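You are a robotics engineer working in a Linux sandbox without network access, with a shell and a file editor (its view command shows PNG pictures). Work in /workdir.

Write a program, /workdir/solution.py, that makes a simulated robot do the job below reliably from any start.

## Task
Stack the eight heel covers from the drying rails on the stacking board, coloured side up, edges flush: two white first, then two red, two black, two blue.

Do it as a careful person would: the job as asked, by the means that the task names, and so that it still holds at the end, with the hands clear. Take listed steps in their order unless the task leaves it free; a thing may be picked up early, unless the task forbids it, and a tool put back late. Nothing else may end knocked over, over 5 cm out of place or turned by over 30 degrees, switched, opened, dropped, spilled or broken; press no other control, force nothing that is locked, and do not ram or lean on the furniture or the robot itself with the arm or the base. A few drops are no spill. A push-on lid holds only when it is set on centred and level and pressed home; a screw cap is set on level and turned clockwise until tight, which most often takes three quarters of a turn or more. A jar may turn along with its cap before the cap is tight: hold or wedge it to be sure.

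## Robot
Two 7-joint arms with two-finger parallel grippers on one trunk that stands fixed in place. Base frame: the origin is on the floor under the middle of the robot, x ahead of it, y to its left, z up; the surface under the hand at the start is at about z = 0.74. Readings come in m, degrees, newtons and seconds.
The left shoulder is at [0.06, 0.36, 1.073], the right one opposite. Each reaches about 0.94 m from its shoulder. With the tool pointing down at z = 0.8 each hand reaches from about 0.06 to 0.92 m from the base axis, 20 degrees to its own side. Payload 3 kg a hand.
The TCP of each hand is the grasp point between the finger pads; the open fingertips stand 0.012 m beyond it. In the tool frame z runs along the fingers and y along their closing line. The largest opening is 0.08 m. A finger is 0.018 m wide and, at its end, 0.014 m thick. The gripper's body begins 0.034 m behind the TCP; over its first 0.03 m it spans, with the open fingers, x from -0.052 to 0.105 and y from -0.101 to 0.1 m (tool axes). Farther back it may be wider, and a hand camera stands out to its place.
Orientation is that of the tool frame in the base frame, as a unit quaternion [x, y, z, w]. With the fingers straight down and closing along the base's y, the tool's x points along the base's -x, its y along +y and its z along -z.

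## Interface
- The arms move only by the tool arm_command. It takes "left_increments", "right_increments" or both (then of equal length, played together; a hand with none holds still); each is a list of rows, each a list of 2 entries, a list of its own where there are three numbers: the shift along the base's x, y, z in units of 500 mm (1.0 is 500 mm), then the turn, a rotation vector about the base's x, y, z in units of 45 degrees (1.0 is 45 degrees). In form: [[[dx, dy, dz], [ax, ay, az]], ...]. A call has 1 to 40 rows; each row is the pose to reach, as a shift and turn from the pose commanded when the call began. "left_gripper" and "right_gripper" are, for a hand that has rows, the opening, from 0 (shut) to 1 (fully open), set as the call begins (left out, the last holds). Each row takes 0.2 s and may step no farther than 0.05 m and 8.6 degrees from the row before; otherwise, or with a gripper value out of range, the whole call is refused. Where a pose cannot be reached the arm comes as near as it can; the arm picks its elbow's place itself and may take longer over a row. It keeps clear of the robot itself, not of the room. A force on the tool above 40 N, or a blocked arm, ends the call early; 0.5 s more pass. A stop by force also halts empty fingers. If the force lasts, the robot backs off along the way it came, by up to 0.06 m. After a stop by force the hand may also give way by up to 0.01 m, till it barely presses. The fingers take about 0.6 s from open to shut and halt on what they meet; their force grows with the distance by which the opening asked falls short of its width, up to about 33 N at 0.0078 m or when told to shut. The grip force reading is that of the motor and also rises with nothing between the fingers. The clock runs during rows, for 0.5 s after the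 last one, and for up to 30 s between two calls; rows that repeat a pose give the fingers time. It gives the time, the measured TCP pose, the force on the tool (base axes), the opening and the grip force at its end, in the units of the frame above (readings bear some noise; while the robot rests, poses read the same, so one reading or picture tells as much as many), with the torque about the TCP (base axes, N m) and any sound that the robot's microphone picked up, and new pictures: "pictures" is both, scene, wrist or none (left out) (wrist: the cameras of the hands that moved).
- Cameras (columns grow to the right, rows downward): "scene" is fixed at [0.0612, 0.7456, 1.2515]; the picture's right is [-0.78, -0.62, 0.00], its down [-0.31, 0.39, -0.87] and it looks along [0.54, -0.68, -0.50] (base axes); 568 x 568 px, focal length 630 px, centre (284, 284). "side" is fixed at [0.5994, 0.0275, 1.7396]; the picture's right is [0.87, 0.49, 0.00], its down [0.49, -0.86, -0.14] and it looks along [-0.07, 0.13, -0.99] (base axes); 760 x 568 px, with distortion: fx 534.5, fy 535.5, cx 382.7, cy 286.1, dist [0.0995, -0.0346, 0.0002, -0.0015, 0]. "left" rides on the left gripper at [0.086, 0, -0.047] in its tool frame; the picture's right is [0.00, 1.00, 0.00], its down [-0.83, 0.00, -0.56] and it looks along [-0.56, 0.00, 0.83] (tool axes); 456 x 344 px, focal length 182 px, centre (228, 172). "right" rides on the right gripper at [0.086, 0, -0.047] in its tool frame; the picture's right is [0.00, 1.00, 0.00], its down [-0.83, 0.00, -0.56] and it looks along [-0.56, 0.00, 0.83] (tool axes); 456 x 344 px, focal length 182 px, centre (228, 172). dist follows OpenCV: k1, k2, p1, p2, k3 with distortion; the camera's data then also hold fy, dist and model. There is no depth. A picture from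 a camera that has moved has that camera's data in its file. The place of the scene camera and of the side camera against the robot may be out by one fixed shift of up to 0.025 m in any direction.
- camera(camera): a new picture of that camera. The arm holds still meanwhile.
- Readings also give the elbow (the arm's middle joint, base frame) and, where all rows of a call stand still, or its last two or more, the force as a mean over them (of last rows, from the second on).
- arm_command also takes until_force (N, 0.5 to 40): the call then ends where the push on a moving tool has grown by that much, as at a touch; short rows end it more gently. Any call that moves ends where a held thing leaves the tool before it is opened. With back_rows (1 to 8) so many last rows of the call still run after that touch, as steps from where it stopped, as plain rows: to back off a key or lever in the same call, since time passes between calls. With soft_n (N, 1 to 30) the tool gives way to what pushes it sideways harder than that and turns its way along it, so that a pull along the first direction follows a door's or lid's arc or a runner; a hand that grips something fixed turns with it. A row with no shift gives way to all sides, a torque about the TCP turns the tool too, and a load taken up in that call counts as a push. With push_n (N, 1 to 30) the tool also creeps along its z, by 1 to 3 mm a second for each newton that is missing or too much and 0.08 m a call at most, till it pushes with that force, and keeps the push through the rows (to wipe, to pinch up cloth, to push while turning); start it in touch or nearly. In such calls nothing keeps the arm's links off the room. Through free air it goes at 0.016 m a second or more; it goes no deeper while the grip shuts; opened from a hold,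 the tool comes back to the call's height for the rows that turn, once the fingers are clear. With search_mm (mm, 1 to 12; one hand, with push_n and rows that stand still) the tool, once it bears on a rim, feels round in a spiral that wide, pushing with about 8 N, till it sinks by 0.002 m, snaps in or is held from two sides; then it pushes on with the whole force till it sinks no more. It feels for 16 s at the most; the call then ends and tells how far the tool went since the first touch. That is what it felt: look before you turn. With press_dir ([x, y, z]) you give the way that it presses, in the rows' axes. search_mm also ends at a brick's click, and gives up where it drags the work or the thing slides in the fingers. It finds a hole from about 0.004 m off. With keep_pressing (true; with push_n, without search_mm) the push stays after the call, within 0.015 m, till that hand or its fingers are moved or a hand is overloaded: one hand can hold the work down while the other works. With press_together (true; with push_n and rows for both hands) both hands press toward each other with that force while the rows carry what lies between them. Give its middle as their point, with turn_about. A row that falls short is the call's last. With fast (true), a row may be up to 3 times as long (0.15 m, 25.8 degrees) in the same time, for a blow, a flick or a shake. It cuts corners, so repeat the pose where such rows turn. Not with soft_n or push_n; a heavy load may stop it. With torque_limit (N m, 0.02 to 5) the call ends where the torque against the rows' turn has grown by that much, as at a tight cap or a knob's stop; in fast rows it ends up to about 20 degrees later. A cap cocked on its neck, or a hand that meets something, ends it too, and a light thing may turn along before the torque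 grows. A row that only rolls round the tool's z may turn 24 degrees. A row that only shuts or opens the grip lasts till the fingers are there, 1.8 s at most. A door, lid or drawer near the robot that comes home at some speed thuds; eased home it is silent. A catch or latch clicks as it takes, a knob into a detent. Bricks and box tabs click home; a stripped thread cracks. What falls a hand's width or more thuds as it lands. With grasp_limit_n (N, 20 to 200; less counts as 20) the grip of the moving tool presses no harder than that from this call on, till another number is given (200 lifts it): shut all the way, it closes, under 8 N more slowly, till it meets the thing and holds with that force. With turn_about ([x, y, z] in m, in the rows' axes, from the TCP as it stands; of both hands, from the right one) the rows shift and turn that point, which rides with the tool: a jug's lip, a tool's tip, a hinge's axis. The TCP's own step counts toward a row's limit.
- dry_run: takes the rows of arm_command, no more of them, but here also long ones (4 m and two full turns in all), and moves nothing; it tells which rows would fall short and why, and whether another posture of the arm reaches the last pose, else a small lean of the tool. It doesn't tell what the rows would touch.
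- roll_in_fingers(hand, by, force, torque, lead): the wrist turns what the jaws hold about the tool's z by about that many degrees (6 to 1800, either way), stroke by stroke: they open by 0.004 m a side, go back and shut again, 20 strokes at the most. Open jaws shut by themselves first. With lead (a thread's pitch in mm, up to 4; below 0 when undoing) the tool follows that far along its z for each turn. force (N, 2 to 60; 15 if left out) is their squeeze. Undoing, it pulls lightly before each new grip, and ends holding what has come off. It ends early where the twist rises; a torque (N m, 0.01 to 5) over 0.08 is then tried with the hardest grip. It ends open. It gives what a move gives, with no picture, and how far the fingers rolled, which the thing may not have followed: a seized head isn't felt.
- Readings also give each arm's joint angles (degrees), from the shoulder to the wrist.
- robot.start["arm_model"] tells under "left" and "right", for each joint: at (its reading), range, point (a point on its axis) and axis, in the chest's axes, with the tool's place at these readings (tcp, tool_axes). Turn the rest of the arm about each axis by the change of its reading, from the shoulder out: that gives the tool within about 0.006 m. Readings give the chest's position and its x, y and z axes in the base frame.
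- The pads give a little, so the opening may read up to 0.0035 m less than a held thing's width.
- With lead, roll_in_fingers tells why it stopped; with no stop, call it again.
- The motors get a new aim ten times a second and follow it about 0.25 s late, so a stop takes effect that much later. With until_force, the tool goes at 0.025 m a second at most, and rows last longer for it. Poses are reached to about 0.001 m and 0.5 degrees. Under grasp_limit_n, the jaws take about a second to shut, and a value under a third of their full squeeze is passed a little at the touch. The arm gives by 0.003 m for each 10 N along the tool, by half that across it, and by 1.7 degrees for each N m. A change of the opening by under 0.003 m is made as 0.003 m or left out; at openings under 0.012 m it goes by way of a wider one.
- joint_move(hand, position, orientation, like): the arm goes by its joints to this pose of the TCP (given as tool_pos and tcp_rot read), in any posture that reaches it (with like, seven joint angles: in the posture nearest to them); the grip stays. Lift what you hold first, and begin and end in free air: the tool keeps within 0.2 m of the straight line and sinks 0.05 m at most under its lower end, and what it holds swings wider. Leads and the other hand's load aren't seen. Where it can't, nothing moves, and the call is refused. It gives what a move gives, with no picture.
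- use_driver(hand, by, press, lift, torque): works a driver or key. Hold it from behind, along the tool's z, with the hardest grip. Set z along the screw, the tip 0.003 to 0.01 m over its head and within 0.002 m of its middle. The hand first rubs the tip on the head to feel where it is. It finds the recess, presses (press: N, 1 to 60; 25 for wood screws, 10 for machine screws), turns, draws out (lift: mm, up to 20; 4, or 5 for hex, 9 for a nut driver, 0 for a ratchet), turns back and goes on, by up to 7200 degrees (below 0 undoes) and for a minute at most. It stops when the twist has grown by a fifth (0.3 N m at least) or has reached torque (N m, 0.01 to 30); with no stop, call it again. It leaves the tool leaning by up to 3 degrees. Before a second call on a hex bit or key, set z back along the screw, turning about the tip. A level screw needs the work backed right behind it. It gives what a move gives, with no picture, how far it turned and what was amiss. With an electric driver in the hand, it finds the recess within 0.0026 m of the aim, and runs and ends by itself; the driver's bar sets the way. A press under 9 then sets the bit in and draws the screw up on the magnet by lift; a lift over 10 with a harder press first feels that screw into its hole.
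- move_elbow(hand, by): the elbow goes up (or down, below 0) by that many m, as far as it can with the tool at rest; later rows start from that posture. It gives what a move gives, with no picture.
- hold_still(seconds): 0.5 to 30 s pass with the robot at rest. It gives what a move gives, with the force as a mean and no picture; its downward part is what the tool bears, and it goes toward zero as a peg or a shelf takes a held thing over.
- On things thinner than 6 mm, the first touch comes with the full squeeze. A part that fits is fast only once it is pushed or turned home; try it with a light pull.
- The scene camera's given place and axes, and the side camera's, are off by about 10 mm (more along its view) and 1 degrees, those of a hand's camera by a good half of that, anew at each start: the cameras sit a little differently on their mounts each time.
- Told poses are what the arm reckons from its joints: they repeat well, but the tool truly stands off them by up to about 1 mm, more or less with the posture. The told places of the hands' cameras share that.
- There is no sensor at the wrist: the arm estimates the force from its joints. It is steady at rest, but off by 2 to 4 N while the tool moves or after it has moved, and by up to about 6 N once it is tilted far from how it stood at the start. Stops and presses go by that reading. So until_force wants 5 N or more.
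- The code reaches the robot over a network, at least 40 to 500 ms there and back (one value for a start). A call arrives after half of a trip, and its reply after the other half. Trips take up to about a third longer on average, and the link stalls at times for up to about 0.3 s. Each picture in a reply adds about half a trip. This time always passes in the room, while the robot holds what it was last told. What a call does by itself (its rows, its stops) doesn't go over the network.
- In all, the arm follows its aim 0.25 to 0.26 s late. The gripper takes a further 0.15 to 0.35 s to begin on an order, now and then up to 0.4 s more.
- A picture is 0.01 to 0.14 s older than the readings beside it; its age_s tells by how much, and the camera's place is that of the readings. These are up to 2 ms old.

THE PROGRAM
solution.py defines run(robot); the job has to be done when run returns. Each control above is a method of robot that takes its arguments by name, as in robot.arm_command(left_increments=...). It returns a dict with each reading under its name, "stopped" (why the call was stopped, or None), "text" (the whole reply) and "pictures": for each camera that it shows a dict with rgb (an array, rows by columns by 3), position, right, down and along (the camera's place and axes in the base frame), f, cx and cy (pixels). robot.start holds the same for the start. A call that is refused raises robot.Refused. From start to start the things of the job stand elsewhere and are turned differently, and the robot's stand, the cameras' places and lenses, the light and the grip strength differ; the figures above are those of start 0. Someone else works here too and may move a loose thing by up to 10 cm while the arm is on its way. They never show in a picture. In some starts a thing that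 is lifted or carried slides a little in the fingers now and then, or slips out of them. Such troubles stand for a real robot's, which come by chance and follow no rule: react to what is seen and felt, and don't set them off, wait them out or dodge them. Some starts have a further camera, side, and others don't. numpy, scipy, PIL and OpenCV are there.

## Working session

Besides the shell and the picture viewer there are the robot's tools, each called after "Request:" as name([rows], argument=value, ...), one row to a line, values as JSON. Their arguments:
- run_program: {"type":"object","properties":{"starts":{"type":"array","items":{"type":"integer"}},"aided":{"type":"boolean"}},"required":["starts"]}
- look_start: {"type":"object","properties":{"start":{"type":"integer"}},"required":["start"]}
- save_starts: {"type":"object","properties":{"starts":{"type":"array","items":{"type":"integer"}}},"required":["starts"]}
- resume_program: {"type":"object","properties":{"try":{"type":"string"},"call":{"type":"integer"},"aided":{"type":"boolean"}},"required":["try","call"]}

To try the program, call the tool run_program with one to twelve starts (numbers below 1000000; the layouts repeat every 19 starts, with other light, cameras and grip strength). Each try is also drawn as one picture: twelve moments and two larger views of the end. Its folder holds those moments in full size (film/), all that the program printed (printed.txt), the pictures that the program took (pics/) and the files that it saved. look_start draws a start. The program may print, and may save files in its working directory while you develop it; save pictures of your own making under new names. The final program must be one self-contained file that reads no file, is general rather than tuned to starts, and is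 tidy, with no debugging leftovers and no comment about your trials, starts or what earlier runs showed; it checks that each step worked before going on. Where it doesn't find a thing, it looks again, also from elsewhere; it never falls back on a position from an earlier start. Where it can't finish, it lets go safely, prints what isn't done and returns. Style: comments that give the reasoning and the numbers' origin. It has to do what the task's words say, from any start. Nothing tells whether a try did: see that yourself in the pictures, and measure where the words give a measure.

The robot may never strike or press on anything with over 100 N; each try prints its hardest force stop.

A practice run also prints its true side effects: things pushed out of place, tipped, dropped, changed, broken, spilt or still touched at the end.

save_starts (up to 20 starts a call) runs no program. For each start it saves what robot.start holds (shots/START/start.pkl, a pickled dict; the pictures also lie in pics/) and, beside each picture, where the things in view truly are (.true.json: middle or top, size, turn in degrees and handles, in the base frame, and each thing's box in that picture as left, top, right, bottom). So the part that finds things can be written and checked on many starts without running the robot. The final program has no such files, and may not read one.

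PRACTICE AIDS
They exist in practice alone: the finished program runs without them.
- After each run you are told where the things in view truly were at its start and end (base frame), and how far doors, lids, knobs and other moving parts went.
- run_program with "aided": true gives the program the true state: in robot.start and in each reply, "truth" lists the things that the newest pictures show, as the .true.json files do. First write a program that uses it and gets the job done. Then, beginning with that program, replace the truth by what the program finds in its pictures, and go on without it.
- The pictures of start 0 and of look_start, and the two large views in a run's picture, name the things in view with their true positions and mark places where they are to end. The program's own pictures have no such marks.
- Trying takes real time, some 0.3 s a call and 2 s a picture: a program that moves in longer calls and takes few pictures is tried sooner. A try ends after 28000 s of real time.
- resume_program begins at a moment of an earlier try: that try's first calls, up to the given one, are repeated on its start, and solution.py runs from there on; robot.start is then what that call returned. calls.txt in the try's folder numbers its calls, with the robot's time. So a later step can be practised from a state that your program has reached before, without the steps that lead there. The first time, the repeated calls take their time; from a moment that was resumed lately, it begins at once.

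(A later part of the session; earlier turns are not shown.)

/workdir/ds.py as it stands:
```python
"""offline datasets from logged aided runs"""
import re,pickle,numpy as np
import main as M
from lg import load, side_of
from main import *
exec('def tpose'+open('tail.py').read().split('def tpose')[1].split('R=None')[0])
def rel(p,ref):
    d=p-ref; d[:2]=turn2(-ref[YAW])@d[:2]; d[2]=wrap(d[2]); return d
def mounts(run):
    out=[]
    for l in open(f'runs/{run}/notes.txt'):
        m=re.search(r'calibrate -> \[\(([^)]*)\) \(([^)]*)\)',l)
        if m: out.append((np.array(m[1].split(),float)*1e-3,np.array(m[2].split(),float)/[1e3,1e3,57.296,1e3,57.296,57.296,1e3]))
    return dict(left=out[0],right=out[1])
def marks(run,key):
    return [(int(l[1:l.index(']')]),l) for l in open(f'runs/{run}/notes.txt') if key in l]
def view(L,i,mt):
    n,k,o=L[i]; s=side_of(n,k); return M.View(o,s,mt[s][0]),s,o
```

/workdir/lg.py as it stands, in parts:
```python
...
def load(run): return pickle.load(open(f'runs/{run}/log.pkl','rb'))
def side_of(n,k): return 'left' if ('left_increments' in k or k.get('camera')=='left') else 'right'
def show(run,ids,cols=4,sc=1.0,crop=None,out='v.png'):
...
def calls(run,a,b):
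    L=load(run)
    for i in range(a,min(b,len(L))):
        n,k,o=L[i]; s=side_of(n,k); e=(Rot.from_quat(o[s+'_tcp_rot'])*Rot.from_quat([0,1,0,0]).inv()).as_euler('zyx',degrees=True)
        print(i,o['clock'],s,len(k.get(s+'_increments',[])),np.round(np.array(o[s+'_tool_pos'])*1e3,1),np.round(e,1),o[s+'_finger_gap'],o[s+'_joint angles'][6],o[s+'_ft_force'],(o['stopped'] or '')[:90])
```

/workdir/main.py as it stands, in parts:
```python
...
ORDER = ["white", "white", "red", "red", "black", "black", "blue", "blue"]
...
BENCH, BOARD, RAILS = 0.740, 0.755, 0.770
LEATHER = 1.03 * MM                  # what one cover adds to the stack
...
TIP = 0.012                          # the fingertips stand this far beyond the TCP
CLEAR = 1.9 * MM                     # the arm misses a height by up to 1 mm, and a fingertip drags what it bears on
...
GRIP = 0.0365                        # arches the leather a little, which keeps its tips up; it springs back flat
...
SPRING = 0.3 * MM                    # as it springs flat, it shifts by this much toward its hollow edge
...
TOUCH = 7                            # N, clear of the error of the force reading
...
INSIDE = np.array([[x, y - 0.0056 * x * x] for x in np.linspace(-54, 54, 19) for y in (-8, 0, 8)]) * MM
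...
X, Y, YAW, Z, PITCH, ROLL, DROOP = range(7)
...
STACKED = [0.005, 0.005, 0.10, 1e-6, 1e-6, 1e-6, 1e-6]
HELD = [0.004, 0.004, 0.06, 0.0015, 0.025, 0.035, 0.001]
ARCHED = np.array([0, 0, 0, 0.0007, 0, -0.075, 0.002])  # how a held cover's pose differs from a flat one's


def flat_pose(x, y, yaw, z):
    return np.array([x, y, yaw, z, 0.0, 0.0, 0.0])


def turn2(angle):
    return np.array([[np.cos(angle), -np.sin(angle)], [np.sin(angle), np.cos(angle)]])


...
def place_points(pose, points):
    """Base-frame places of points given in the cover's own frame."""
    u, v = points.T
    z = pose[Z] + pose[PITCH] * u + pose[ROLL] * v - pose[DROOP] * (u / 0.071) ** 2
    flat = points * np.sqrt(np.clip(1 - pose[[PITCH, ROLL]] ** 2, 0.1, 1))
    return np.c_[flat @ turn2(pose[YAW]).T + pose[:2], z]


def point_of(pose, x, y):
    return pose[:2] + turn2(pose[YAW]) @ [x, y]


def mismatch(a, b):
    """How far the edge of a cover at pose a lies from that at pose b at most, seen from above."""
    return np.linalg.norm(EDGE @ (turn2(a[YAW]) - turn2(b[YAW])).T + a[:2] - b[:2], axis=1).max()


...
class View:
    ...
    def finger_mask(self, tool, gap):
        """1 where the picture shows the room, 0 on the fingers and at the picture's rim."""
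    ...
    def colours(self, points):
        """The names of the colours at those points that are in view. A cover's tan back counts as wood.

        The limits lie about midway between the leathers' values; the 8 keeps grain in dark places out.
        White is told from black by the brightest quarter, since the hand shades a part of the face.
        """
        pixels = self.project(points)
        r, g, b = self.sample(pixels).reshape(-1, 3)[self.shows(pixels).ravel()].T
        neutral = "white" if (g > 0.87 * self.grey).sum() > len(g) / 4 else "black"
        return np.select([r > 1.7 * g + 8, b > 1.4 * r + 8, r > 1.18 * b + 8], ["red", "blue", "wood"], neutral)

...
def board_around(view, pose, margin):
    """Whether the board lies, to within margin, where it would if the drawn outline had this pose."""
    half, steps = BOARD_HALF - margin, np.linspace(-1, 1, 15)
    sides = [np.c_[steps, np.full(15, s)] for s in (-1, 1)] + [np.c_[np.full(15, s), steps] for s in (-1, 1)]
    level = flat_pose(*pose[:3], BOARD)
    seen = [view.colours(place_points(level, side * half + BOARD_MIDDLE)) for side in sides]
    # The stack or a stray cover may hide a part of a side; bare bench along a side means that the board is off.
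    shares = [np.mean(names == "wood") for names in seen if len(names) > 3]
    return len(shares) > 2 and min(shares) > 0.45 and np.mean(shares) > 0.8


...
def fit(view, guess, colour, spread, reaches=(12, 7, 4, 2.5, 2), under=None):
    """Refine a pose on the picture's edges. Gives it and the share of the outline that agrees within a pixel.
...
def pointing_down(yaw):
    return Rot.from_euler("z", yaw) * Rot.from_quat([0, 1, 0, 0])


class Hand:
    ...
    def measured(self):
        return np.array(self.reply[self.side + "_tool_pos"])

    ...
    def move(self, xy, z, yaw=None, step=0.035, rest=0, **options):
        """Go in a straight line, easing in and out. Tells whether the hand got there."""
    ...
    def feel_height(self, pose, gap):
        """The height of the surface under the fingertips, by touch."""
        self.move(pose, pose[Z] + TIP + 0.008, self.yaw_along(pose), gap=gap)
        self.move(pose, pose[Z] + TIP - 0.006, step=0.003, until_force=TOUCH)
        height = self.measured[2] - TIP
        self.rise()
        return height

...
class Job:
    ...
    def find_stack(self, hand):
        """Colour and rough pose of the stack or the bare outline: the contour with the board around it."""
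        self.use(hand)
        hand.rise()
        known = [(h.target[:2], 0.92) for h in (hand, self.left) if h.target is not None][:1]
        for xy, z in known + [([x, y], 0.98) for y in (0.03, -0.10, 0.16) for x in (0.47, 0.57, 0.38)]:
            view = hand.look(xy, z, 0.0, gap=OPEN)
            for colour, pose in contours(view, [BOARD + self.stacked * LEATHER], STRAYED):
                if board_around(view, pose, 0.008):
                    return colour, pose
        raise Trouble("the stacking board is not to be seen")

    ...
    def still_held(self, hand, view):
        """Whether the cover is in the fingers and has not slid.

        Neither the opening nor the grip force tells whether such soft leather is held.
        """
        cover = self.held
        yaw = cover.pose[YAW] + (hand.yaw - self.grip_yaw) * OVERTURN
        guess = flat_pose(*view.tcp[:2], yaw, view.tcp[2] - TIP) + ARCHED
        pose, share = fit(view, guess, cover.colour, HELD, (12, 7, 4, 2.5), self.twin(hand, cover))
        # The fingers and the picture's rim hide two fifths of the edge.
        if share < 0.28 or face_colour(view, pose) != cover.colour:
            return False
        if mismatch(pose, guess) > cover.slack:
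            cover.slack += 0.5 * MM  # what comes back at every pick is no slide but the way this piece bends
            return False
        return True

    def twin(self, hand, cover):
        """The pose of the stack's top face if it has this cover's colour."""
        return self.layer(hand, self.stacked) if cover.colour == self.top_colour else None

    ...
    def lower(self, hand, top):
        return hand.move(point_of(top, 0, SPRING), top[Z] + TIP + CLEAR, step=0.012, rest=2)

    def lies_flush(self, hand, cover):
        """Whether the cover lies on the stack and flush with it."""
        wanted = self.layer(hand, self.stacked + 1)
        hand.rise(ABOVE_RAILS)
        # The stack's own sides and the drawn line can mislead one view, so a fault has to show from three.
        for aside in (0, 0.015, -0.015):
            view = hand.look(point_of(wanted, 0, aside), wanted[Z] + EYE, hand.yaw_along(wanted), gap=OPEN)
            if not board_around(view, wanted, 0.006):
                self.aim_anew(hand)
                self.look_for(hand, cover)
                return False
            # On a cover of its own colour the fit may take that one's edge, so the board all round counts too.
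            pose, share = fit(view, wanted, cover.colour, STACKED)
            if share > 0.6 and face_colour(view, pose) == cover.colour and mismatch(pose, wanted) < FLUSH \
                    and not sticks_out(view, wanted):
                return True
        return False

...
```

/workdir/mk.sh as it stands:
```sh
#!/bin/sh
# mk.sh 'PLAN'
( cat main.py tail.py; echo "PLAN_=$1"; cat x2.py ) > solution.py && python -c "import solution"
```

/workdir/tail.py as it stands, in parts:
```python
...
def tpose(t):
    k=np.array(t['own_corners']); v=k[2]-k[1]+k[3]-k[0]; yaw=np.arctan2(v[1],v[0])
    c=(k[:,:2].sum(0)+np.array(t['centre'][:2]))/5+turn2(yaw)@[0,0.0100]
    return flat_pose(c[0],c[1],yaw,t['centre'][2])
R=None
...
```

```bash
cd /workdir && cat > t18.py <<'E'
from ds import *
import sys,glob,os
for run in sorted(map(os.path.basename,glob.glob('runs/%s_*'%sys.argv[1]))):
    L=load(run); mt=mounts(run); print(run)
    for n,k,o in L[::-1]:
        T=[t for t in o.get('truth',[]) if t['name']=='heel cover']
        if len(T)==8: break
    P=np.array([tpose(t) for t in T]); ok=np.linalg.norm(P[:,:2]-mt['left'][1][:2],axis=1)<0.02
    ref=P[ok].mean(0); ref[2]=P[0,2]
    P=P[ok]; zs=np.array([np.mean(np.array(t['own_corners'])[:,2])+t['centre'][2] for t in T])[ok]; P=P[np.argsort(zs)]
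    tg={}
    for (i,l),s in zip(marks(run,'aim ->'),('left','right')):
        v,s,o=view(L,i,mt); tg[s]=fit(v,mt[s][1],'wood',STACKED)[0]; print('   aim',s,o[s+'_joint angles'])
    fl=marks(run,'fit lies_flush')
    for j,(i,l) in enumerate(marks(run,'lies_flush -> True')):
        a=max(q for q,_ in marks(run,'fit still_held') if q<i)
        n,k,o=L[a+1]; s=side_of(n,k); o2=L[a+2][2]
        m=np.array(o[s+'_tool_pos']); yaw=(Rot.from_quat(o[s+'_tcp_rot'])*pointing_down(0).inv()).as_rotvec()
        d=turn2(-tg[s][YAW])@(m[:2]-tg[s][:2])*1e3
        h=[x for q,x in marks(run,'fit still_held') if q==a][0].split('(')[1].split()[:3]
        f=[x for q,x in fl if q==i][-1].split('(')[1].split()[:3]
        print('  ',j,s[0],'true',np.round(rel(P[j],ref)[:3]*[1e3,1e3,57.3],1),'tcp',np.round(d,1),'held',*h,'flush',*f,o[s+'_joint angles'][:6])
E
python t18.py 017
```

```text
017_start304
   aim left [-0.2, 28.2, 27.6, 128.2, -27.3, 29.2, 42.6]
   aim right [42.8, 38.4, 1.6, 103.8, -2.0, 37.5, 51.6]
   0 r true [0.2 0.1 1.3] tcp [-0.   0.2] held -0.2 0.3 0.4 flush -0.1 -0.2 0.9 [42.8, 43.3, 1.6, 102.3, -2.3, 34.4]
   1 l true [0.1 0.1 0. ] tcp [-0.2  0.5] held -0.1 -0.3 -0.1 flush -0.1 -0.5 0.0 [8.9, 32.3, 18.2, 127.3, -25.2, 23.5]
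   2 l true [-0.1 -0.4  0.3] tcp [-0.3  0.1] held -0.4 -0.2 0.0 flush -0.4 -1.0 -0.1 [7.8, 32.3, 19.1, 127.2, -25.7, 23.9]
   3 r true [-0.3  0.4  0.6] tcp [0.2 0.5] held -0.8 0.2 1.2 flush 0.3 -0.1 0.1 [47.1, 43.0, -3.0, 102.4, 3.8, 34.9]
   4 r true [ 0.3  0.1 -0. ] tcp [-0.   0.3] held -0.1 -0.1 1.0 flush 0.3 -0.1 0.1 [47.4, 42.8, -3.2, 102.6, 3.8, 34.5]
   5 l true [ 0.  -0.5  0.6] tcp [0.5 0. ] held -1.1 -0.3 1.1 flush 0.7 -0.6 0.4 [8.5, 31.6, 18.6, 127.6, -24.9, 23.9]
   6 l true [-0.1 -0.2 -0.3] tcp [-0.4  0.3] held -0.3 -0.3 0.1 flush -0.1 -0.8 -0.2 [7.6, 31.6, 19.4, 127.6, -25.5, 23.9]
   7 r true [-0.1  0.4  0.6] tcp [-0.  -0.1] held -0.1 0.4 1.4 flush 0.8 -0.1 0.1 [53.9, 43.1, -10.0, 102.3, 11.8, 35.6]
017_start308
   aim left [11.1, 33.0, 14.3, 115.8, -14.1, 32.8, 74.4]
   aim right [31.1, 48.4, 11.4, 86.2, -12.1, 46.7, 7.9]
   0 r true [-0.3  0.3  0.7] tcp [0.1 0.7] held 0.4 -0.1 1.1 flush -0.0 1.0 0.2 [31.2, 53.0, 11.2, 84.6, -13.0, 43.6]
   1 l true [0.5 0.2 0. ] tcp [0.8 0.3] held 0.5 0.1 -0.1 flush 0.5 1.1 -0.1 [13.7, 37.8, 11.3, 114.4, -14.0, 28.9]
   2 l true [ 0.1 -0.3  0.4] tcp [0.  0.6] held 0.2 0.2 -0.7 flush -0.3 0.8 0.2 [13.3, 37.7, 11.7, 114.4, -14.9, 29.3]
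   3 r true [-0.4  0.1  0.4] tcp [0.1 0.5] held -0.6 -0.3 0.8 flush -0.0 0.9 0.4 [29.7, 53.0, 13.0, 84.4, -14.9, 44.7]
   4 r true [-0.2  0.3 -0. ] tcp [-0.   0.7] held -0.3 0.1 0.2 flush 0.1 1.1 0.0 [28.0, 53.3, 15.2, 84.3, -17.2, 45.1]
   5 l true [-0.1 -0.4  0.7] tcp [0.4 0.1] held -0.4 -0.0 0.5 flush -0.1 0.3 0.8 [19.3, 36.6, 6.0, 114.9, -7.6, 28.7]
   6 l true [ 0.3 -0.3 -0.5] tcp [0.7 0.5] held -0.8 0.5 -0.4 flush 0.1 0.5 -0.2 [18.1, 36.5, 7.2, 115.0, -9.1, 28.8]
017_start310
   aim left [8.6, 45.8, 20.3, 93.8, -21.0, 43.8, 27.5]
   aim right [33.6, 53.4, 0.5, 75.8, -0.3, 51.0, 45.6]
   0 r true [-0.6  0.9  0.6] tcp [-0.   0.7] held -0.1 0.9 1.3 flush -0.6 0.9 0.6 [33.8, 57.8, 0.3, 74.1, -0.1, 48.1]
   1 l true [-0.  -0.6  0. ] tcp [-0.1 -0.2] held 0.7 0.0 0.2 flush 0.8 -0.5 0.3 [13.3, 49.5, 14.8, 92.2, -17.7, 40.4]
   2 l true [-0.1 -0.5  0.3] tcp [-0.4 -0. ] held 0.1 0.1 0.8 flush -0.2 -0.6 0.8 [13.1, 49.3, 15.1, 92.5, -18.2, 40.2]
   3 r true [-0.1  0.4  0.6] tcp [-0.1  0.3] held 0.0 0.2 1.1 flush -0.6 -0.2 0.9 [36.4, 57.5, -3.3, 74.4, 3.9, 48.1]
   4 r true [-0.   0.6 -0.4] tcp [-0.3  0.3] held -0.2 0.6 0.7 flush 0.2 0.3 0.3 [35.7, 57.3, -2.3, 74.5, 2.7, 48.1]
   5 l true [ 0.4 -0.6 -0.1] tcp [-0.3  0.3] held 0.3 -0.2 0.5 flush 0.8 -0.3 0.2 [12.2, 49.2, 16.2, 92.3, -18.9, 41.1]
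   6 l true [ 0.4 -0.6 -0.1] tcp [-0.3  0.1] held 0.6 0.1 0.5 flush 0.4 -0.7 0.3 [12.0, 49.2, 16.4, 92.4, -19.1, 41.0]
   7 r true [ 0.2  0.4 -0.1] tcp [-0.   0.1] held 0.3 0.6 0.7 flush 0.5 -0.0 0.3 [39.8, 57.4, -8.0, 74.1, 9.2, 49.2]
017_start312
   aim left [38.3, 22.3, 6.1, 133.9, -5.9, 24.1, 101.3]
   aim right [24.3, 23.2, 18.2, 134.3, -17.7, 24.8, 5.6]
   0 r true [0.1 0.  0.1] tcp [-0.   0.9] held -0.3 0.9 -0.5 flush -0.1 1.5 -0.0 [30.9, 28.7, 11.4, 132.9, -17.0, 19.7]
   1 l true [0.1 0.7 0. ] tcp [-0.9  1. ] held 1.8 0.6 -0.2 flush -0.3 1.8 0.1 [47.5, 28.0, -2.0, 132.8, 2.3, 19.4]
   2 l true [-0.   0.9 -0.3] tcp [-0.4  1. ] held 1.0 1.2 -0.2 flush 0.2 2.1 -0.3 [46.5, 27.9, -1.2, 132.9, 1.9, 19.4]
   3 r true [ 0.6  0.1 -0.3] tcp [0.2 0.7] held 1.6 0.4 -0.2 flush 0.5 1.3 -0.2 [29.0, 28.5, 13.1, 132.9, -19.0, 20.3]
   4 r true [ 0.2  0.5 -1. ] tcp [0.  0.7] held 0.8 0.1 -1.0 flush 0.3 1.4 -0.5 [28.8, 28.3, 13.3, 133.0, -18.9, 20.6]
   5 l true [-0.6 -1.4 -0.8] tcp [ 0.9 -0.2] held 0.1 0.4 -0.3 flush -0.9 0.8 -0.4 [63.9, 29.0, -16.2, 131.9, 21.3, 21.8]
   6 l true [-0.3 -0.8  0.2] tcp [0.4 0.3] held -0.4 1.1 -0.1 flush -0.3 0.8 -0.1 [64.3, 28.8, -16.5, 132.1, 21.9, 21.7]
   7 r true [-0.1  0.  -0.3] tcp [-0.2  0.5] held 0.8 0.4 -0.2 flush -1.1 0.6 -0.3 [29.0, 27.8, 13.2, 133.2, -18.1, 20.7]
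```

```bash
cd /workdir && cp main.py main_v3.py && python - <<'E'
s=open('main.py').read()
def rep(a,b):
    global s
    assert s.count(a)==1,a
    s=s.replace(a,b)
rep('''ARCHED = np.array([0, 0, 0, 0.0007, 0, -0.075, 0.002])  # how a held cover's pose differs from a flat one's
''','''
# How a held cover's pose differs from a flat one's: squeezed, its waist either sags or humps up.
BENDS = np.array([[0, 0, 0, 0.0005, 0, -0.075, 0.002], [0, 0, 0, 0.007, 0, 0.15, 0.007]])
''')
rep('''        The limits lie about midway between the leathers' values; the 8 keeps grain in dark places out.
        White is told from black by the brightest quarter, since the hand shades a part of the face.
''','''        The limits lie midway between wood or grey and the palest sheen on red or blue leather; the 8 keeps
        grain in dark places out. White is told from black by the brightest quarter, since the hand casts a shade.
''')
rep("[r > 1.7 * g + 8, b > 1.4 * r + 8, r > 1.18 * b + 8]","[r > 1.45 * g + 8, b > 1.22 * r + 8, r > 1.18 * b + 8]")
rep('''    """Whether the board lies, to within margin, where it would if the drawn outline had this pose."""''',
    '''    """Whether the board lies, to within margin, where it would with the drawn outline at this pose."""''')
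rep("level = flat_pose(*pose[:3], BOARD)","level = flat_pose(*pose[:4])")
rep("if board_around(view, pose, 0.008):","if board_around(view, flat_pose(*pose[:3], pose[Z] - self.stacked * LEATHER), 0.008):")
rep("if not board_around(view, wanted, 0.006):","if not board_around(view, hand.target, 0.006):")
rep("self.move(pose, pose[Z] + TIP - 0.006, step=0.003, until_force=TOUCH)","self.move(pose, pose[Z] + TIP - 0.005, step=0.001, until_force=TOUCH)")
rep('''        guess = flat_pose(*view.tcp[:2], yaw, view.tcp[2] - TIP) + ARCHED
        pose, share = fit(view, guess, cover.colour, HELD, (12, 7, 4, 2.5), self.twin(hand, cover))
''','''        guess = flat_pose(*view.tcp[:2], yaw, view.tcp[2] - TIP)
        pose, share = max((fit(view, guess + bend, cover.colour, HELD, (12, 7, 4, 2.5), self.twin(hand, cover))
                           for bend in BENDS), key=lambda f: f[1])
''')
rep('''        return hand.move(point_of(top, 0, SPRING), top[Z] + TIP + CLEAR, step=0.012, rest=2)
''','''        """Bring the held cover down, over the last stretch aiming off by what the arm has missed so far."""
        xy, z = point_of(top, 0, SPRING), top[Z] + TIP + CLEAR
        return hand.move(xy, z + 0.010, step=0.012, rest=2) and \\
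            hand.move(2 * xy - hand.measured[:2], z, step=0.006, rest=2)
''')
open('main.py','w').write(s)
E
cat > t19.py <<'E'
"""held check: margins for held views and for views with empty fingers"""
from ds import *
import glob,os
from multiprocessing import Pool
def chk(v,o,s,col,under):
    yaw=(Rot.from_quat(o[s+'_tcp_rot'])*pointing_down(0).inv()).as_rotvec()[2]; R=[]
    for fl in (0,np.pi):
        g=flat_pose(*v.tcp[:2],yaw+fl,v.tcp[2]-TIP)
        p,sh=max((fit(v,g+b,col,HELD,(12,7,4,2.5),under) for b in BENDS),key=lambda f:f[1])
        R.append((sh,np.mean(v.colours(place_points(p,INSIDE))==col),mismatch(p,g)*1e3,p[ROLL]>0.05,*(rel(p,g)*[1e3,1e3,57.3,1e3,57.3,57.3,1e3])))
    return max(R)
def one(run):
    L=load(run); mt=mounts(run); H=[];N=[]
    ends=[i for i,_ in marks(run,'lies_flush -> True')]
    for i,l in marks(run,'fit still_held'):
        col=l.split()[3]; v,s,o=view(L,i,mt); n=sum(e<i for e in ends)
        t=mt[s][1]; under=flat_pose(*t[:3],t[Z]+n*LEATHER) if n and ORDER[n-1]==col else None
        H.append((run,i,col,chk(v,o,s,col,under)))
    for n,i in enumerate(ends[:7]):   # empty fingers over the stack, about as high as the carry
        v,s,o=view(L,i,mt); t=mt[s][1]; col=ORDER[n+1]; v.clear=v.finger_mask(Rot.from_quat(o[s+'_tcp_rot']),GRIP)*v.clear
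        under=flat_pose(*t[:3],t[Z]+(n+1)*LEATHER) if ORDER[n]==col else None
        N.append((run,i,col,chk(v,o,s,col,under)))
    for i,l in marks(run,'locate -> True')[::2]:
        v,s,o=view(L,i,mt); n=sum(e<i for e in ends); v.clear=v.finger_mask(Rot.from_quat(o[s+'_tcp_rot']),GRIP)*v.clear
        N.append((run,i,ORDER[n],chk(v,o,s,ORDER[n],None)))
    return H,N
runs=[os.path.basename(d) for p in ('014','016','017') for d in sorted(glob.glob(f'runs/{p}_*')) if not d.endswith('201')]
with Pool(2) as P: D=P.map(one,runs)
H=sum((d[0] for d in D),[]); N=sum((d[1] for d in D),[])
pickle.dump((H,N),open('held3.pkl','wb'))
h=np.array([x[3] for x in H]); n=np.array([x[3] for x in N])
print('held share',np.round(np.percentile(h[:,0],[0,1,5,50]),2),'colour',np.round(np.percentile(h[:,1],[0,1,5,50]),2))
for m in (0,1):
    a=h[h[:,3]==m]; print('mode',m,len(a),'mismatch',np.round(np.percentile(a[:,2],[50,90,99,100]),1),'mean',np.round(a[:,4:].mean(0),1),'sd',np.round(a[:,4:].std(0),1))
print('empty share',np.round(np.percentile(n[:,0],[50,95,99,100]),2),'colour',np.round(np.percentile(n[:,1],[50,95,99,100]),2))
for x in sorted(N,key=lambda x:-x[3][0]*(x[3][1]>0.7))[:6]: print(x[:3],np.round(x[3][:3],2))
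for x in sorted(H,key=lambda x:x[3][0])[:4]+sorted(H,key=lambda x:x[3][1])[:3]: print(x[:3],np.round(x[3][:4],2))
E
time OMP_NUM_THREADS=1 python t19.py
```

```text
held share [0.34 0.4  0.46 0.54] colour [0.98 1.   1.   1.  ]
mode 0 528 mismatch [1.3 2.3 3.1 3.5] mean [ 0.1  0.3  0.1  0.5  0.  -4.2  2.2] sd [0.5 0.4 0.8 0.9 1.  1.3 0.5]
mode 1 37 mismatch [2.4 3.6 4.3 4.4] mean [-0.3  1.   0.7  7.1 -0.8  8.4  7.2] sd [1.3 0.4 0.9 1.3 1.2 0.6 0.3]
empty share [0.   0.27 0.32 0.33] colour [0.31 0.95 0.95 0.96]
('014_start203', 30, 'white') [0.24 0.85 8.85]
('014_start202', 58, 'white') [0.23 0.93 5.75]
('016_start308', 48, 'white') [0.19 0.95 4.41]
('014_start202', 38, 'white') [0.18 0.84 7.44]
('014_start206', 28, 'white') [ 0.18  0.78 10.36]
('016_start307', 28, 'white') [0.18 0.85 5.23]
('014_start203', 63, 'white') [0.34 1.   1.89 0.  ]
('014_start206', 61, 'white') [0.34 1.   1.24 0.  ]
('014_start203', 73, 'white') [0.35 1.   1.07 0.  ]
('017_start308', 268, 'blue') [0.39 1.   3.25 1.  ]
('017_start308', 210, 'blue') [0.45 0.98 3.34 1.  ]
('014_start202', 33, 'white') [0.51 1.   1.4  0.  ]
('014_start202', 41, 'white') [0.53 1.   0.64 0.  ]
real	1m53.491s
user	3m14.904s
sys	0m0.736s
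```

```bash
cd /workdir && ./mk.sh "{0:('slide',(6,0,0)),2:('slide',(0,5,0)),3:('slide',(0,0,5)),5:('slide',(-5,-3,0))}"
```

```text
(no output)
```

Request:
run_program(starts=[308,312], aided=true)

```text
start 308: the program ran to its end; ended at 998 s after 322 calls; force stops 0; side effects: none; picture: runs/018_start308/film.png
truly, at the start (base frame, m): heel cover middle [0.545, 0.394, 0.77], its own corners [[0.514, 0.417, 0.771], [0.488, 0.371, 0.77], [0.602, 0.371, 0.77], [0.576, 0.417, 0.771]], 100% lying open; heel cover middle [0.545, -0.058, 0.77], its own corners [[0.514, -0.035, 0.771], [0.488, -0.081, 0.77], [0.602, -0.081, 0.77], [0.576, -0.035, 0.771]], 100% lying open; heel cover middle [0.545, 0.472, 0.77], its own corners [[0.514, 0.495, 0.771], [0.488, 0.449, 0.77], [0.602, 0.449, 0.77], [0.576, 0.495, 0.771]], 100% lying open; heel cover middle [0.545, -0.214, 0.77], its own corners [[0.514, -0.191, 0.771], [0.488, -0.237, 0.77], [0.602, -0.237, 0.77], [0.576, -0.191, 0.771]], 100% lying open; heel cover middle [0.545, 0.238, 0.77], its own corners [[0.514, 0.261, 0.771], [0.488, 0.215, 0.77], [0.602, 0.215, 0.77], [0.576, 0.261, 0.771]], 100% lying open; heel cover middle [0.545, -0.136, 0.77], its own corners [[0.514, -0.113, 0.771], [0.488, -0.159, 0.77], [0.602, -0.159, 0.77], [0.576, -0.113, 0.771]], 100% lying open; heel cover middle [0.545, 0.316, 0.77], its own corners [[0.514, 0.339, 0.771], [0.488, 0.293, 0.77], [0.602, 0.293, 0.77], [0.576, 0.339, 0.771]], 100% lying open; heel cover middle [0.545, -0.292, 0.77], its own corners [[0.514, -0.269, 0.771], [0.488, -0.315, 0.77], [0.602, -0.315, 0.77], [0.576, -0.269, 0.771]], 100% lying open; stacking board middle [0.595, 0.106, 0.747], turned 130.0 degrees
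truly, at the end (base frame, m): heel cover middle [0.595, 0.108, 0.757], its own corners [[0.633, 0.111, 0.756], [0.624, 0.163, 0.757], [0.536, 0.089, 0.757], [0.586, 0.071, 0.757]], 100% lying open; heel cover middle [0.594, 0.108, 0.756], its own corners [[0.632, 0.111, 0.756], [0.624, 0.163, 0.756], [0.535, 0.09, 0.756], [0.585, 0.071, 0.756]], 100% lying open; heel cover middle [0.595, 0.109, 0.758], its own corners [[0.634, 0.111, 0.757], [0.625, 0.163, 0.757], [0.537, 0.09, 0.757], [0.586, 0.072, 0.758]], 100% lying open; heel cover middle [0.595, 0.108, 0.759], its own corners [[0.633, 0.111, 0.759], [0.624, 0.163, 0.758], [0.536, 0.09, 0.758], [0.585, 0.071, 0.759]], 100% lying open; heel cover middle [0.595, 0.108, 0.761], its own corners [[0.633, 0.111, 0.761], [0.624, 0.162, 0.761], [0.536, 0.089, 0.761], [0.585, 0.071, 0.761]], 100% lying open; heel cover middle [0.594, 0.109, 0.76], its own corners [[0.632, 0.112, 0.76], [0.622, 0.164, 0.759], [0.535, 0.09, 0.759], [0.584, 0.072, 0.76]], 100% lying open; heel cover middle [0.595, 0.109, 0.762], its own corners [[0.633, 0.111, 0.762], [0.624, 0.163, 0.762], [0.536, 0.09, 0.762], [0.586, 0.072, 0.762]], 100% lying open; heel cover middle [0.595, 0.108, 0.763], its own corners [[0.633, 0.111, 0.763], [0.624, 0.162, 0.763], [0.536, 0.089, 0.763], [0.585, 0.071, 0.763]], 100% lying open; stacking board middle [0.595, 0.106, 0.747], turned 130.0 degrees; silver trim plate middle [0.365, 0.84, 0.744], turned -112.0 degrees
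All eight covers are stacked.

start 312: the program ran to its end; ended at 253 s after 87 calls; force stops 5, the hardest at 40 N; side effects: none; picture: runs/018_start312/film.png
truly, at the start (base frame, m): heel cover middle [0.545, 0.294, 0.77], its own corners [[0.514, 0.317, 0.771], [0.488, 0.271, 0.77], [0.602, 0.271, 0.77], [0.576, 0.317, 0.771]], 100% lying open; heel cover middle [0.545, -0.158, 0.77], its own corners [[0.514, -0.135, 0.771], [0.488, -0.181, 0.77], [0.602, -0.181, 0.77], [0.576, -0.135, 0.771]], 100% lying open; heel cover middle [0.545, 0.372, 0.77], its own corners [[0.514, 0.395, 0.771], [0.488, 0.349, 0.77], [0.602, 0.349, 0.77], [0.576, 0.395, 0.771]], 100% lying open; heel cover middle [0.545, -0.314, 0.77], its own corners [[0.514, -0.291, 0.771], [0.488, -0.337, 0.77], [0.602, -0.337, 0.77], [0.576, -0.291, 0.771]], 100% lying open; heel cover middle [0.545, 0.138, 0.77], its own corners [[0.514, 0.161, 0.771], [0.488, 0.115, 0.77], [0.602, 0.115, 0.77], [0.576, 0.161, 0.771]], 100% lying open; heel cover middle [0.545, -0.236, 0.77], its own corners [[0.514, -0.213, 0.771], [0.488, -0.259, 0.77], [0.602, -0.259, 0.77], [0.576, -0.213, 0.771]], 100% lying open; heel cover middle [0.545, 0.216, 0.77], its own corners [[0.514, 0.239, 0.771], [0.488, 0.193, 0.77], [0.602, 0.193, 0.77], [0.576, 0.239, 0.771]], 100% lying open; heel cover middle [0.545, -0.392, 0.77], its own corners [[0.514, -0.369, 0.771], [0.488, -0.415, 0.77], [0.602, -0.415, 0.77], [0.576, -0.369, 0.771]], 100% lying open; stacking board middle [0.429, -0.007, 0.747], turned -38.0 degrees
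truly, at the end (base frame, m): heel cover middle [0.545, 0.294, 0.77], its own corners [[0.514, 0.317, 0.771], [0.488, 0.271, 0.77], [0.602, 0.271, 0.77], [0.576, 0.317, 0.771]], 100% lying open; heel cover middle [0.496, -0.096, 0.741], its own corners [[0.46, -0.085, 0.741], [0.45, -0.137, 0.741], [0.558, -0.099, 0.741], [0.518, -0.065, 0.741]], 100% lying open; heel cover middle [0.545, 0.372, 0.77], its own corners [[0.514, 0.395, 0.771], [0.488, 0.349, 0.77], [0.602, 0.349, 0.77], [0.576, 0.395, 0.771]], 100% lying open; heel cover middle [0.545, -0.314, 0.77], its own corners [[0.514, -0.291, 0.771], [0.488, -0.337, 0.77], [0.602, -0.337, 0.77], [0.576, -0.291, 0.771]], 100% lying open; heel cover middle [0.545, 0.138, 0.77], its own corners [[0.514, 0.161, 0.771], [0.488, 0.115, 0.77], [0.602, 0.115, 0.77], [0.576, 0.161, 0.771]], 100% lying open; heel cover middle [0.545, -0.236, 0.77], its own corners [[0.514, -0.213, 0.771], [0.488, -0.259, 0.77], [0.602, -0.259, 0.77], [0.576, -0.213, 0.771]], 100% lying open; heel cover middle [0.545, 0.216, 0.77], its own corners [[0.514, 0.239, 0.771], [0.488, 0.193, 0.77], [0.602, 0.193, 0.77], [0.576, 0.239, 0.771]], 100% lying open; heel cover middle [0.545, -0.392, 0.77], its own corners [[0.514, -0.369, 0.771], [0.488, -0.415, 0.77], [0.602, -0.415, 0.77], [0.576, -0.369, 0.771]], 100% lying open; stacking board middle [0.429, -0.007, 0.747], turned -38.0 degrees; silver trim plate middle [0.365, 0.74, 0.744], turned -112.0 degrees; white block heel middle [0.3, 0.81, 0.762], turned -98.0 degrees
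Not done (a white cover could not be stacked). Still to be stacked: white, white, red, red, black, black, blue, blue.
```

```bash
cd /workdir; cut -c1-170 runs/018_start312/notes.txt | sed -n 14,90p
```

```text
[27] contours -> [[red (545.0 -304.3 0.3 770.7 0.1 -0.2 1.3)] [blue (545.4 -382.9 -0.0 770.2 -0.2 -0.3 1.2)] [wood (417.3 -17.2 52.4 770.0 -0.3 0.7 0.0)] [black (545.2 -2
[27] > stack white(545.7 -147.7 -0.0 770.3 0.6 -0.0 0.4)
[28]    fit tried white (-1.4 0.0 -0.1 0.4 0.2 -0.2 0.2) 1.00 mm 1.5
[28] locate -> True
[31]    fit <genexpr> white (-0.0 0.4 -0.7 0.7 -0.2 -0.9 0.0) 0.54 mm 1.3
[31]    fit <genexpr> white (-0.3 0.4 -1.0 -4.9 -0.4 -13.1 -4.8) 0.54 mm 1.8
[31] still_held -> True
[31] pick -> True
[32]    fit <genexpr> white (-0.1 1.4 -0.0 0.6 0.8 -1.8 -0.3) 0.51 mm 1.4
[32]    fit <genexpr> white (-1.8 4.5 1.4 -0.1 -2.9 -6.2 -1.3) 0.29 mm 6.4
[32] still_held -> True
[32]    fit lay wood (-0.2 -0.1 -0.1 0.0 0.0 0.0 -0.0) 0.90 mm 0.3
[33]    fit <genexpr> white (-0.1 1.6 0.0 0.9 0.9 -1.5 0.0) 0.52 mm 1.6
[33]    fit <genexpr> white (-0.3 1.5 -0.4 -4.7 0.8 -13.6 -4.7) 0.53 mm 2.0
[33] still_held -> True
[33]   INJECT ('slide', (6, 0, 0))
[37]    fit lies_flush white (6.8 2.2 -0.1 0.0 0.0 -0.0 -0.0) 1.00 mm 7.2
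[38]    fit lies_flush white (6.6 2.1 -0.1 0.0 0.0 0.0 -0.0) 0.88 mm 7.0
[39]    fit lies_flush white (6.6 1.9 -0.1 0.0 0.0 -0.0 -0.0) 0.99 mm 6.9
[39] lies_flush -> False
[39]   TRUE False (6.9 1.8 0.0)
[41]    fit tried white (-0.6 1.7 1.1 6.3 2.1 1.7 2.3) 0.95 mm 3.1
[41] locate -> True
[42] STOP stopped in row 8 (right hand): the force on the tool changed by as much as was asked; the commanded 
[45]    fit <genexpr> white (-1.3 1.1 6.0 0.3 -2.8 0.6 0.6) 0.15 mm 8.6
[45]    fit <genexpr> white (0.0 0.0 0.0 0.0 0.0 0.0 0.0) 0.00 mm 0.0
[45] still_held -> False
[45] > put_back right -0.92
[48] pick -> False
[50]    fit tried white (0.0 0.0 0.0 0.0 0.0 0.0 0.0) 0.00 mm 0.0
[50]    fit tried white (5.0 -1.8 -2.6 -0.7 0.1 0.1 0.1) 0.24 mm 6.6
[50]    fit tried white (-2.4 -3.1 5.2 0.6 -0.0 0.1 0.2) 0.15 mm 9.4
[50]    fit tried white (0.3 -0.6 1.3 -0.2 0.0 -0.1 0.0) 0.12 mm 2.3
[50]    fit tried white (1.4 -0.5 3.5 1.3 -0.1 -0.3 -0.5) 0.10 mm 5.5
[50] locate -> False
[50] > look_for right white(544.3 -147.7 -0.1 771.5 0.0 0.0 0.0)
[51] contours -> [[wood (423.1 -2.0 51.7 754.8 0.5 -0.4 0.0)] [red (544.2 -304.3 -0.0 770.4 0.1 -1.7 1.6)] [white (492.5 -86.8 18.6 741.9 0.2 -0.6 0.8)] [black (545.7 -22
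[52]    fit tried white (-0.1 0.0 0.2 -1.1 0.3 0.2 -0.7) 1.00 mm 0.2
[52] locate -> True
[54]    fit tried white (0.3 -0.2 0.0 -0.1 -0.0 0.2 -0.0) 1.00 mm 0.4
[54] locate -> True
[55] STOP stopped in row 4 (right hand): the force on the tool changed by as much as was asked; the commanded 
[55] pick -> False
[57]    fit tried white (-0.0 0.4 0.0 -0.1 -0.0 -0.2 0.1) 1.00 mm 0.4
[57] locate -> True
[58] STOP stopped in row 3 (right hand): the force on the tool changed by as much as was asked; the commanded 
[58] pick -> False
[60]    fit tried white (0.1 -0.3 0.0 0.1 0.0 0.1 -0.1) 1.00 mm 0.3
[60] locate -> True
[61] STOP stopped in row 3 (right hand): the force on the tool changed by as much as was asked; the commanded 
[61] pick -> False
[63]    fit tried white (-0.0 -0.1 0.0 -0.7 0.0 0.1 -0.1) 1.00 mm 0.2
[63] locate -> True
[64] STOP stopped in row 3 (right hand): the force on the tool passed its limit at 40 N (the readings are from
[64] pick -> False
[66]    fit tried white (-0.0 0.2 -0.1 0.6 -0.1 0.0 -0.1) 1.00 mm 0.3
[66] locate -> True
[67] STOP stopped in row 3 (right hand): the force on the tool changed by as much as was asked; the commanded 
[67] pick -> False
[69]    fit tried white (0.0 -0.0 0.1 0.1 0.1 -0.1 0.1) 1.00 mm 0.1
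[69] locate -> True
[70] STOP stopped in row 3 (right hand): the force on the tool passed its limit at 40 N (the readings are from
[70] pick -> False
[72]    fit tried white (0.1 -0.0 -0.0 -0.0 -0.0 0.0 -0.0) 1.00 mm 0.1
[72] locate -> True
[73] STOP stopped in row 3 (right hand): the force on the tool passed its limit at 40 N (the readings are from
[73] pick -> False
[75]    fit tried white (-0.2 -0.1 0.0 -0.3 0.1 -0.1 0.1) 1.00 mm 0.2
[75] locate -> True
[76] STOP stopped in row 3 (right hand): the force on the tool changed by as much as was asked; the commanded 
[76] pick -> False
[78]    fit tried white (-0.0 -0.0 -0.1 0.3 -0.2 0.2 -0.2) 1.00 mm 0.1
[78] locate -> True
[79] STOP stopped in row 3 (right hand): the force on the tool passed its limit at 40 N (the readings are from
[79] pick -> False
[81]    fit tried white (0.1 0.5 0.0 0.3 0.1 -0.1 0.2) 1.00 mm 0.6
[81] locate -> True
```

```bash
cd /workdir && grep -E "INJECT|TRUE|False|look_for|aim_anew|STOP|> stack" runs/018_start308/notes.txt | cut -c1-170
```

```text
[6] STOP stopped in row 18 (left hand): the force on the tool changed by as much as was asked; the commanded 
[19] STOP stopped in row 16 (right hand): the force on the tool changed by as much as was asked; the commanded
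[27] > stack white(546.7 -47.6 -0.3 771.6 0.1 0.1 0.6)
[41]   INJECT ('slide', (6, 0, 0))
[47] lies_flush -> False
[47]   TRUE False (5.9 -0.8 0.2)
[50] STOP stopped in row 7 (right hand): the force on the tool changed by as much as was asked; the commanded 
[68]   TRUE True (0.6 -0.5 -0.3)
[68] > stack white(545.5 404.8 -0.1 770.6 -0.0 0.1 0.4)
[89]   TRUE True (0.1 -0.0 -0.4) (-0.8 0.3 0.5)
[89] > stack red(545.5 482.8 0.0 770.7 0.0 0.1 0.5)
[104]   INJECT ('slide', (0, 5, 0))
[110] lies_flush -> False
[110]   TRUE False (0.1 -0.0 -0.4) (-0.8 0.3 0.5) (-0.2 5.6 0.0)
[137]   TRUE True (0.0 0.3 0.0) (-0.8 0.6 0.5) (-1.4 0.8 0.5)
[137] > stack red(546.0 -203.6 -0.4 771.4 0.0 0.1 0.6)
[153]   INJECT ('slide', (0, 0, 5))
[159] lies_flush -> False
[159]   TRUE False (-0.3 0.1 0.7) (-0.9 0.3 0.7) (-0.4 -0.6 5.7)
[170] still_held -> False
[173] pick -> False
[175] locate -> False
[175] > look_for right red(546.0 -206.4 -178.1 772.1 0.0 0.0 0.0)
[192] STOP stopped in row 17 (right hand): the force on the tool changed by as much as was asked; the commanded
[196] lies_flush -> False
[196]   TRUE False (-0.7 0.1 1.1) (-1.2 0.3 0.4) (-0.4 -0.6 5.7)
[202] still_held -> False
[205] pick -> False
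[218]   TRUE True (-0.7 0.1 1.1) (-1.2 0.3 0.4) (-0.1 -0.0 0.4)
[218] > stack black(546.2 -125.5 -0.2 771.1 -0.0 0.1 0.5)
[238]   TRUE True (-1.2 0.3 0.4) (-0.1 -0.0 0.4) (-0.2 -1.3 0.7)
[238] > stack black(545.5 248.0 -0.5 769.2 -0.2 0.0 0.1)
[254]   INJECT ('slide', (-5, -3, 0))
[260] lies_flush -> False
[260]   TRUE False (-0.6 0.5 0.3) (-0.7 -0.8 0.5) (-5.3 -3.1 0.0)
[266] still_held -> False
[269] pick -> False
[282]   TRUE True (-0.9 0.2 0.3) (-0.5 -1.2 0.7) (-0.6 0.5 0.3)
[282] > stack blue(545.3 326.6 -0.2 770.3 -0.1 0.0 0.7)
[301]   TRUE True (-0.5 -1.2 0.7) (-0.6 0.5 0.3) (-1.3 0.0 0.2)
[301] > stack blue(545.7 -282.2 -0.5 770.7 -0.1 -0.1 1.2)
[321]   TRUE True (-0.1 -0.0 0.4) (-0.8 -0.5 0.4) (-0.1 -0.0 0.4)
```

```bash
cd /workdir && python -c "
import lg
lg.calls('018_start312',40,56)
lg.show('018_start312',[41,45,50,51,52,54],3,1.1)"
```

```text
40 147.7 right 1 [434.1 -10.7 815.1] [51.6  0.  -0.3] 0.0502 7.6 [-1.5, 0.3, -2.2] 
41 149.2 right 3 [422.8  -2.1 810.1] [51.7  0.  -0.3] 0.0502 9.8 [0.1, -0.4, -0.7] 
42 152.9 right 8 [421.1  -1.  767.4] [52.8  0.1 -0.2] 0.0502 12.5 [-1.8, -0.5, 0.1] stopped in row 8 (right hand): the force on the tool changed by as much as was asked; the 
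43 154.1 right 1 [421.2  -2.3 767.5] [52.8  0.  -0.3] 0.0502 12.5 [-1.3, -0.1, -0.3] 
44 155.7 right 1 [421.2  -1.9 767.6] [52.8  0.1  0.1] 0.0363 12.3 [-1.6, 0.1, 0.3] 
45 158.5 right 9 [421.9  -1.9 814.8] [52.8  0.1  0.1] 0.0363 8.0 [-1.4, -0.7, -1.9] 
46 162.1 right 11 [ 544.7 -147.9  814.7] [ 1.4  0.  -0. ] 0.0361 30.4 [-1.2, 0.8, -0.2] 
47 164.3 right 6 [ 544.6 -147.6  779.4] [ 1.5  0.  -0. ] 0.0361 31.8 [-0.8, -0.9, 1.5] 
48 165.8 right 1 [ 544.6 -147.7  779.3] [ 1.5  0.  -0. ] 0.0502 31.8 [-0.8, -0.9, 1.4] 
49 167.8 right 5 [ 544.5 -148.2  814.4] [ 1.5  0.  -0. ] 0.0502 30.2 [-1.8, -0.5, -0.9] 
50 169.3 right 3 [ 544.3 -147.9  824.6] [ 0.   0.1 -0. ] 0.0502 31.0 [-0.8, -0.2, -1.1] 
51 173.5 right 10 [ 473.4 -102.6  979.4] [ 0.   0.1 -0. ] 0.0502 30.7 [0.6, -1.0, -0.9] 
52 184.1 right 11 [492.9 -86.6 795.5] [18.4  0.1 -0.1] 0.0502 25.4 [-2.1, -0.8, 1.3] 
53 186.0 right 3 [492.6 -87.2 814.8] [18.4  0.1 -0.1] 0.0502 24.1 [-1.2, -0.4, -1.5] 
54 187.5 right 3 [492.6 -86.7 794.3] [18.4  0.1 -0.1] 0.0502 25.5 [-1.6, -1.4, 0.4] 
55 189.8 right 9 [492.  -86.4 782.1] [18.4  0.1 -0.2] 0.0502 26.3 [-1.2, -1.6, 0.7] stopped in row 4 (right hand): the force on the tool changed by as much as was asked; the 
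```

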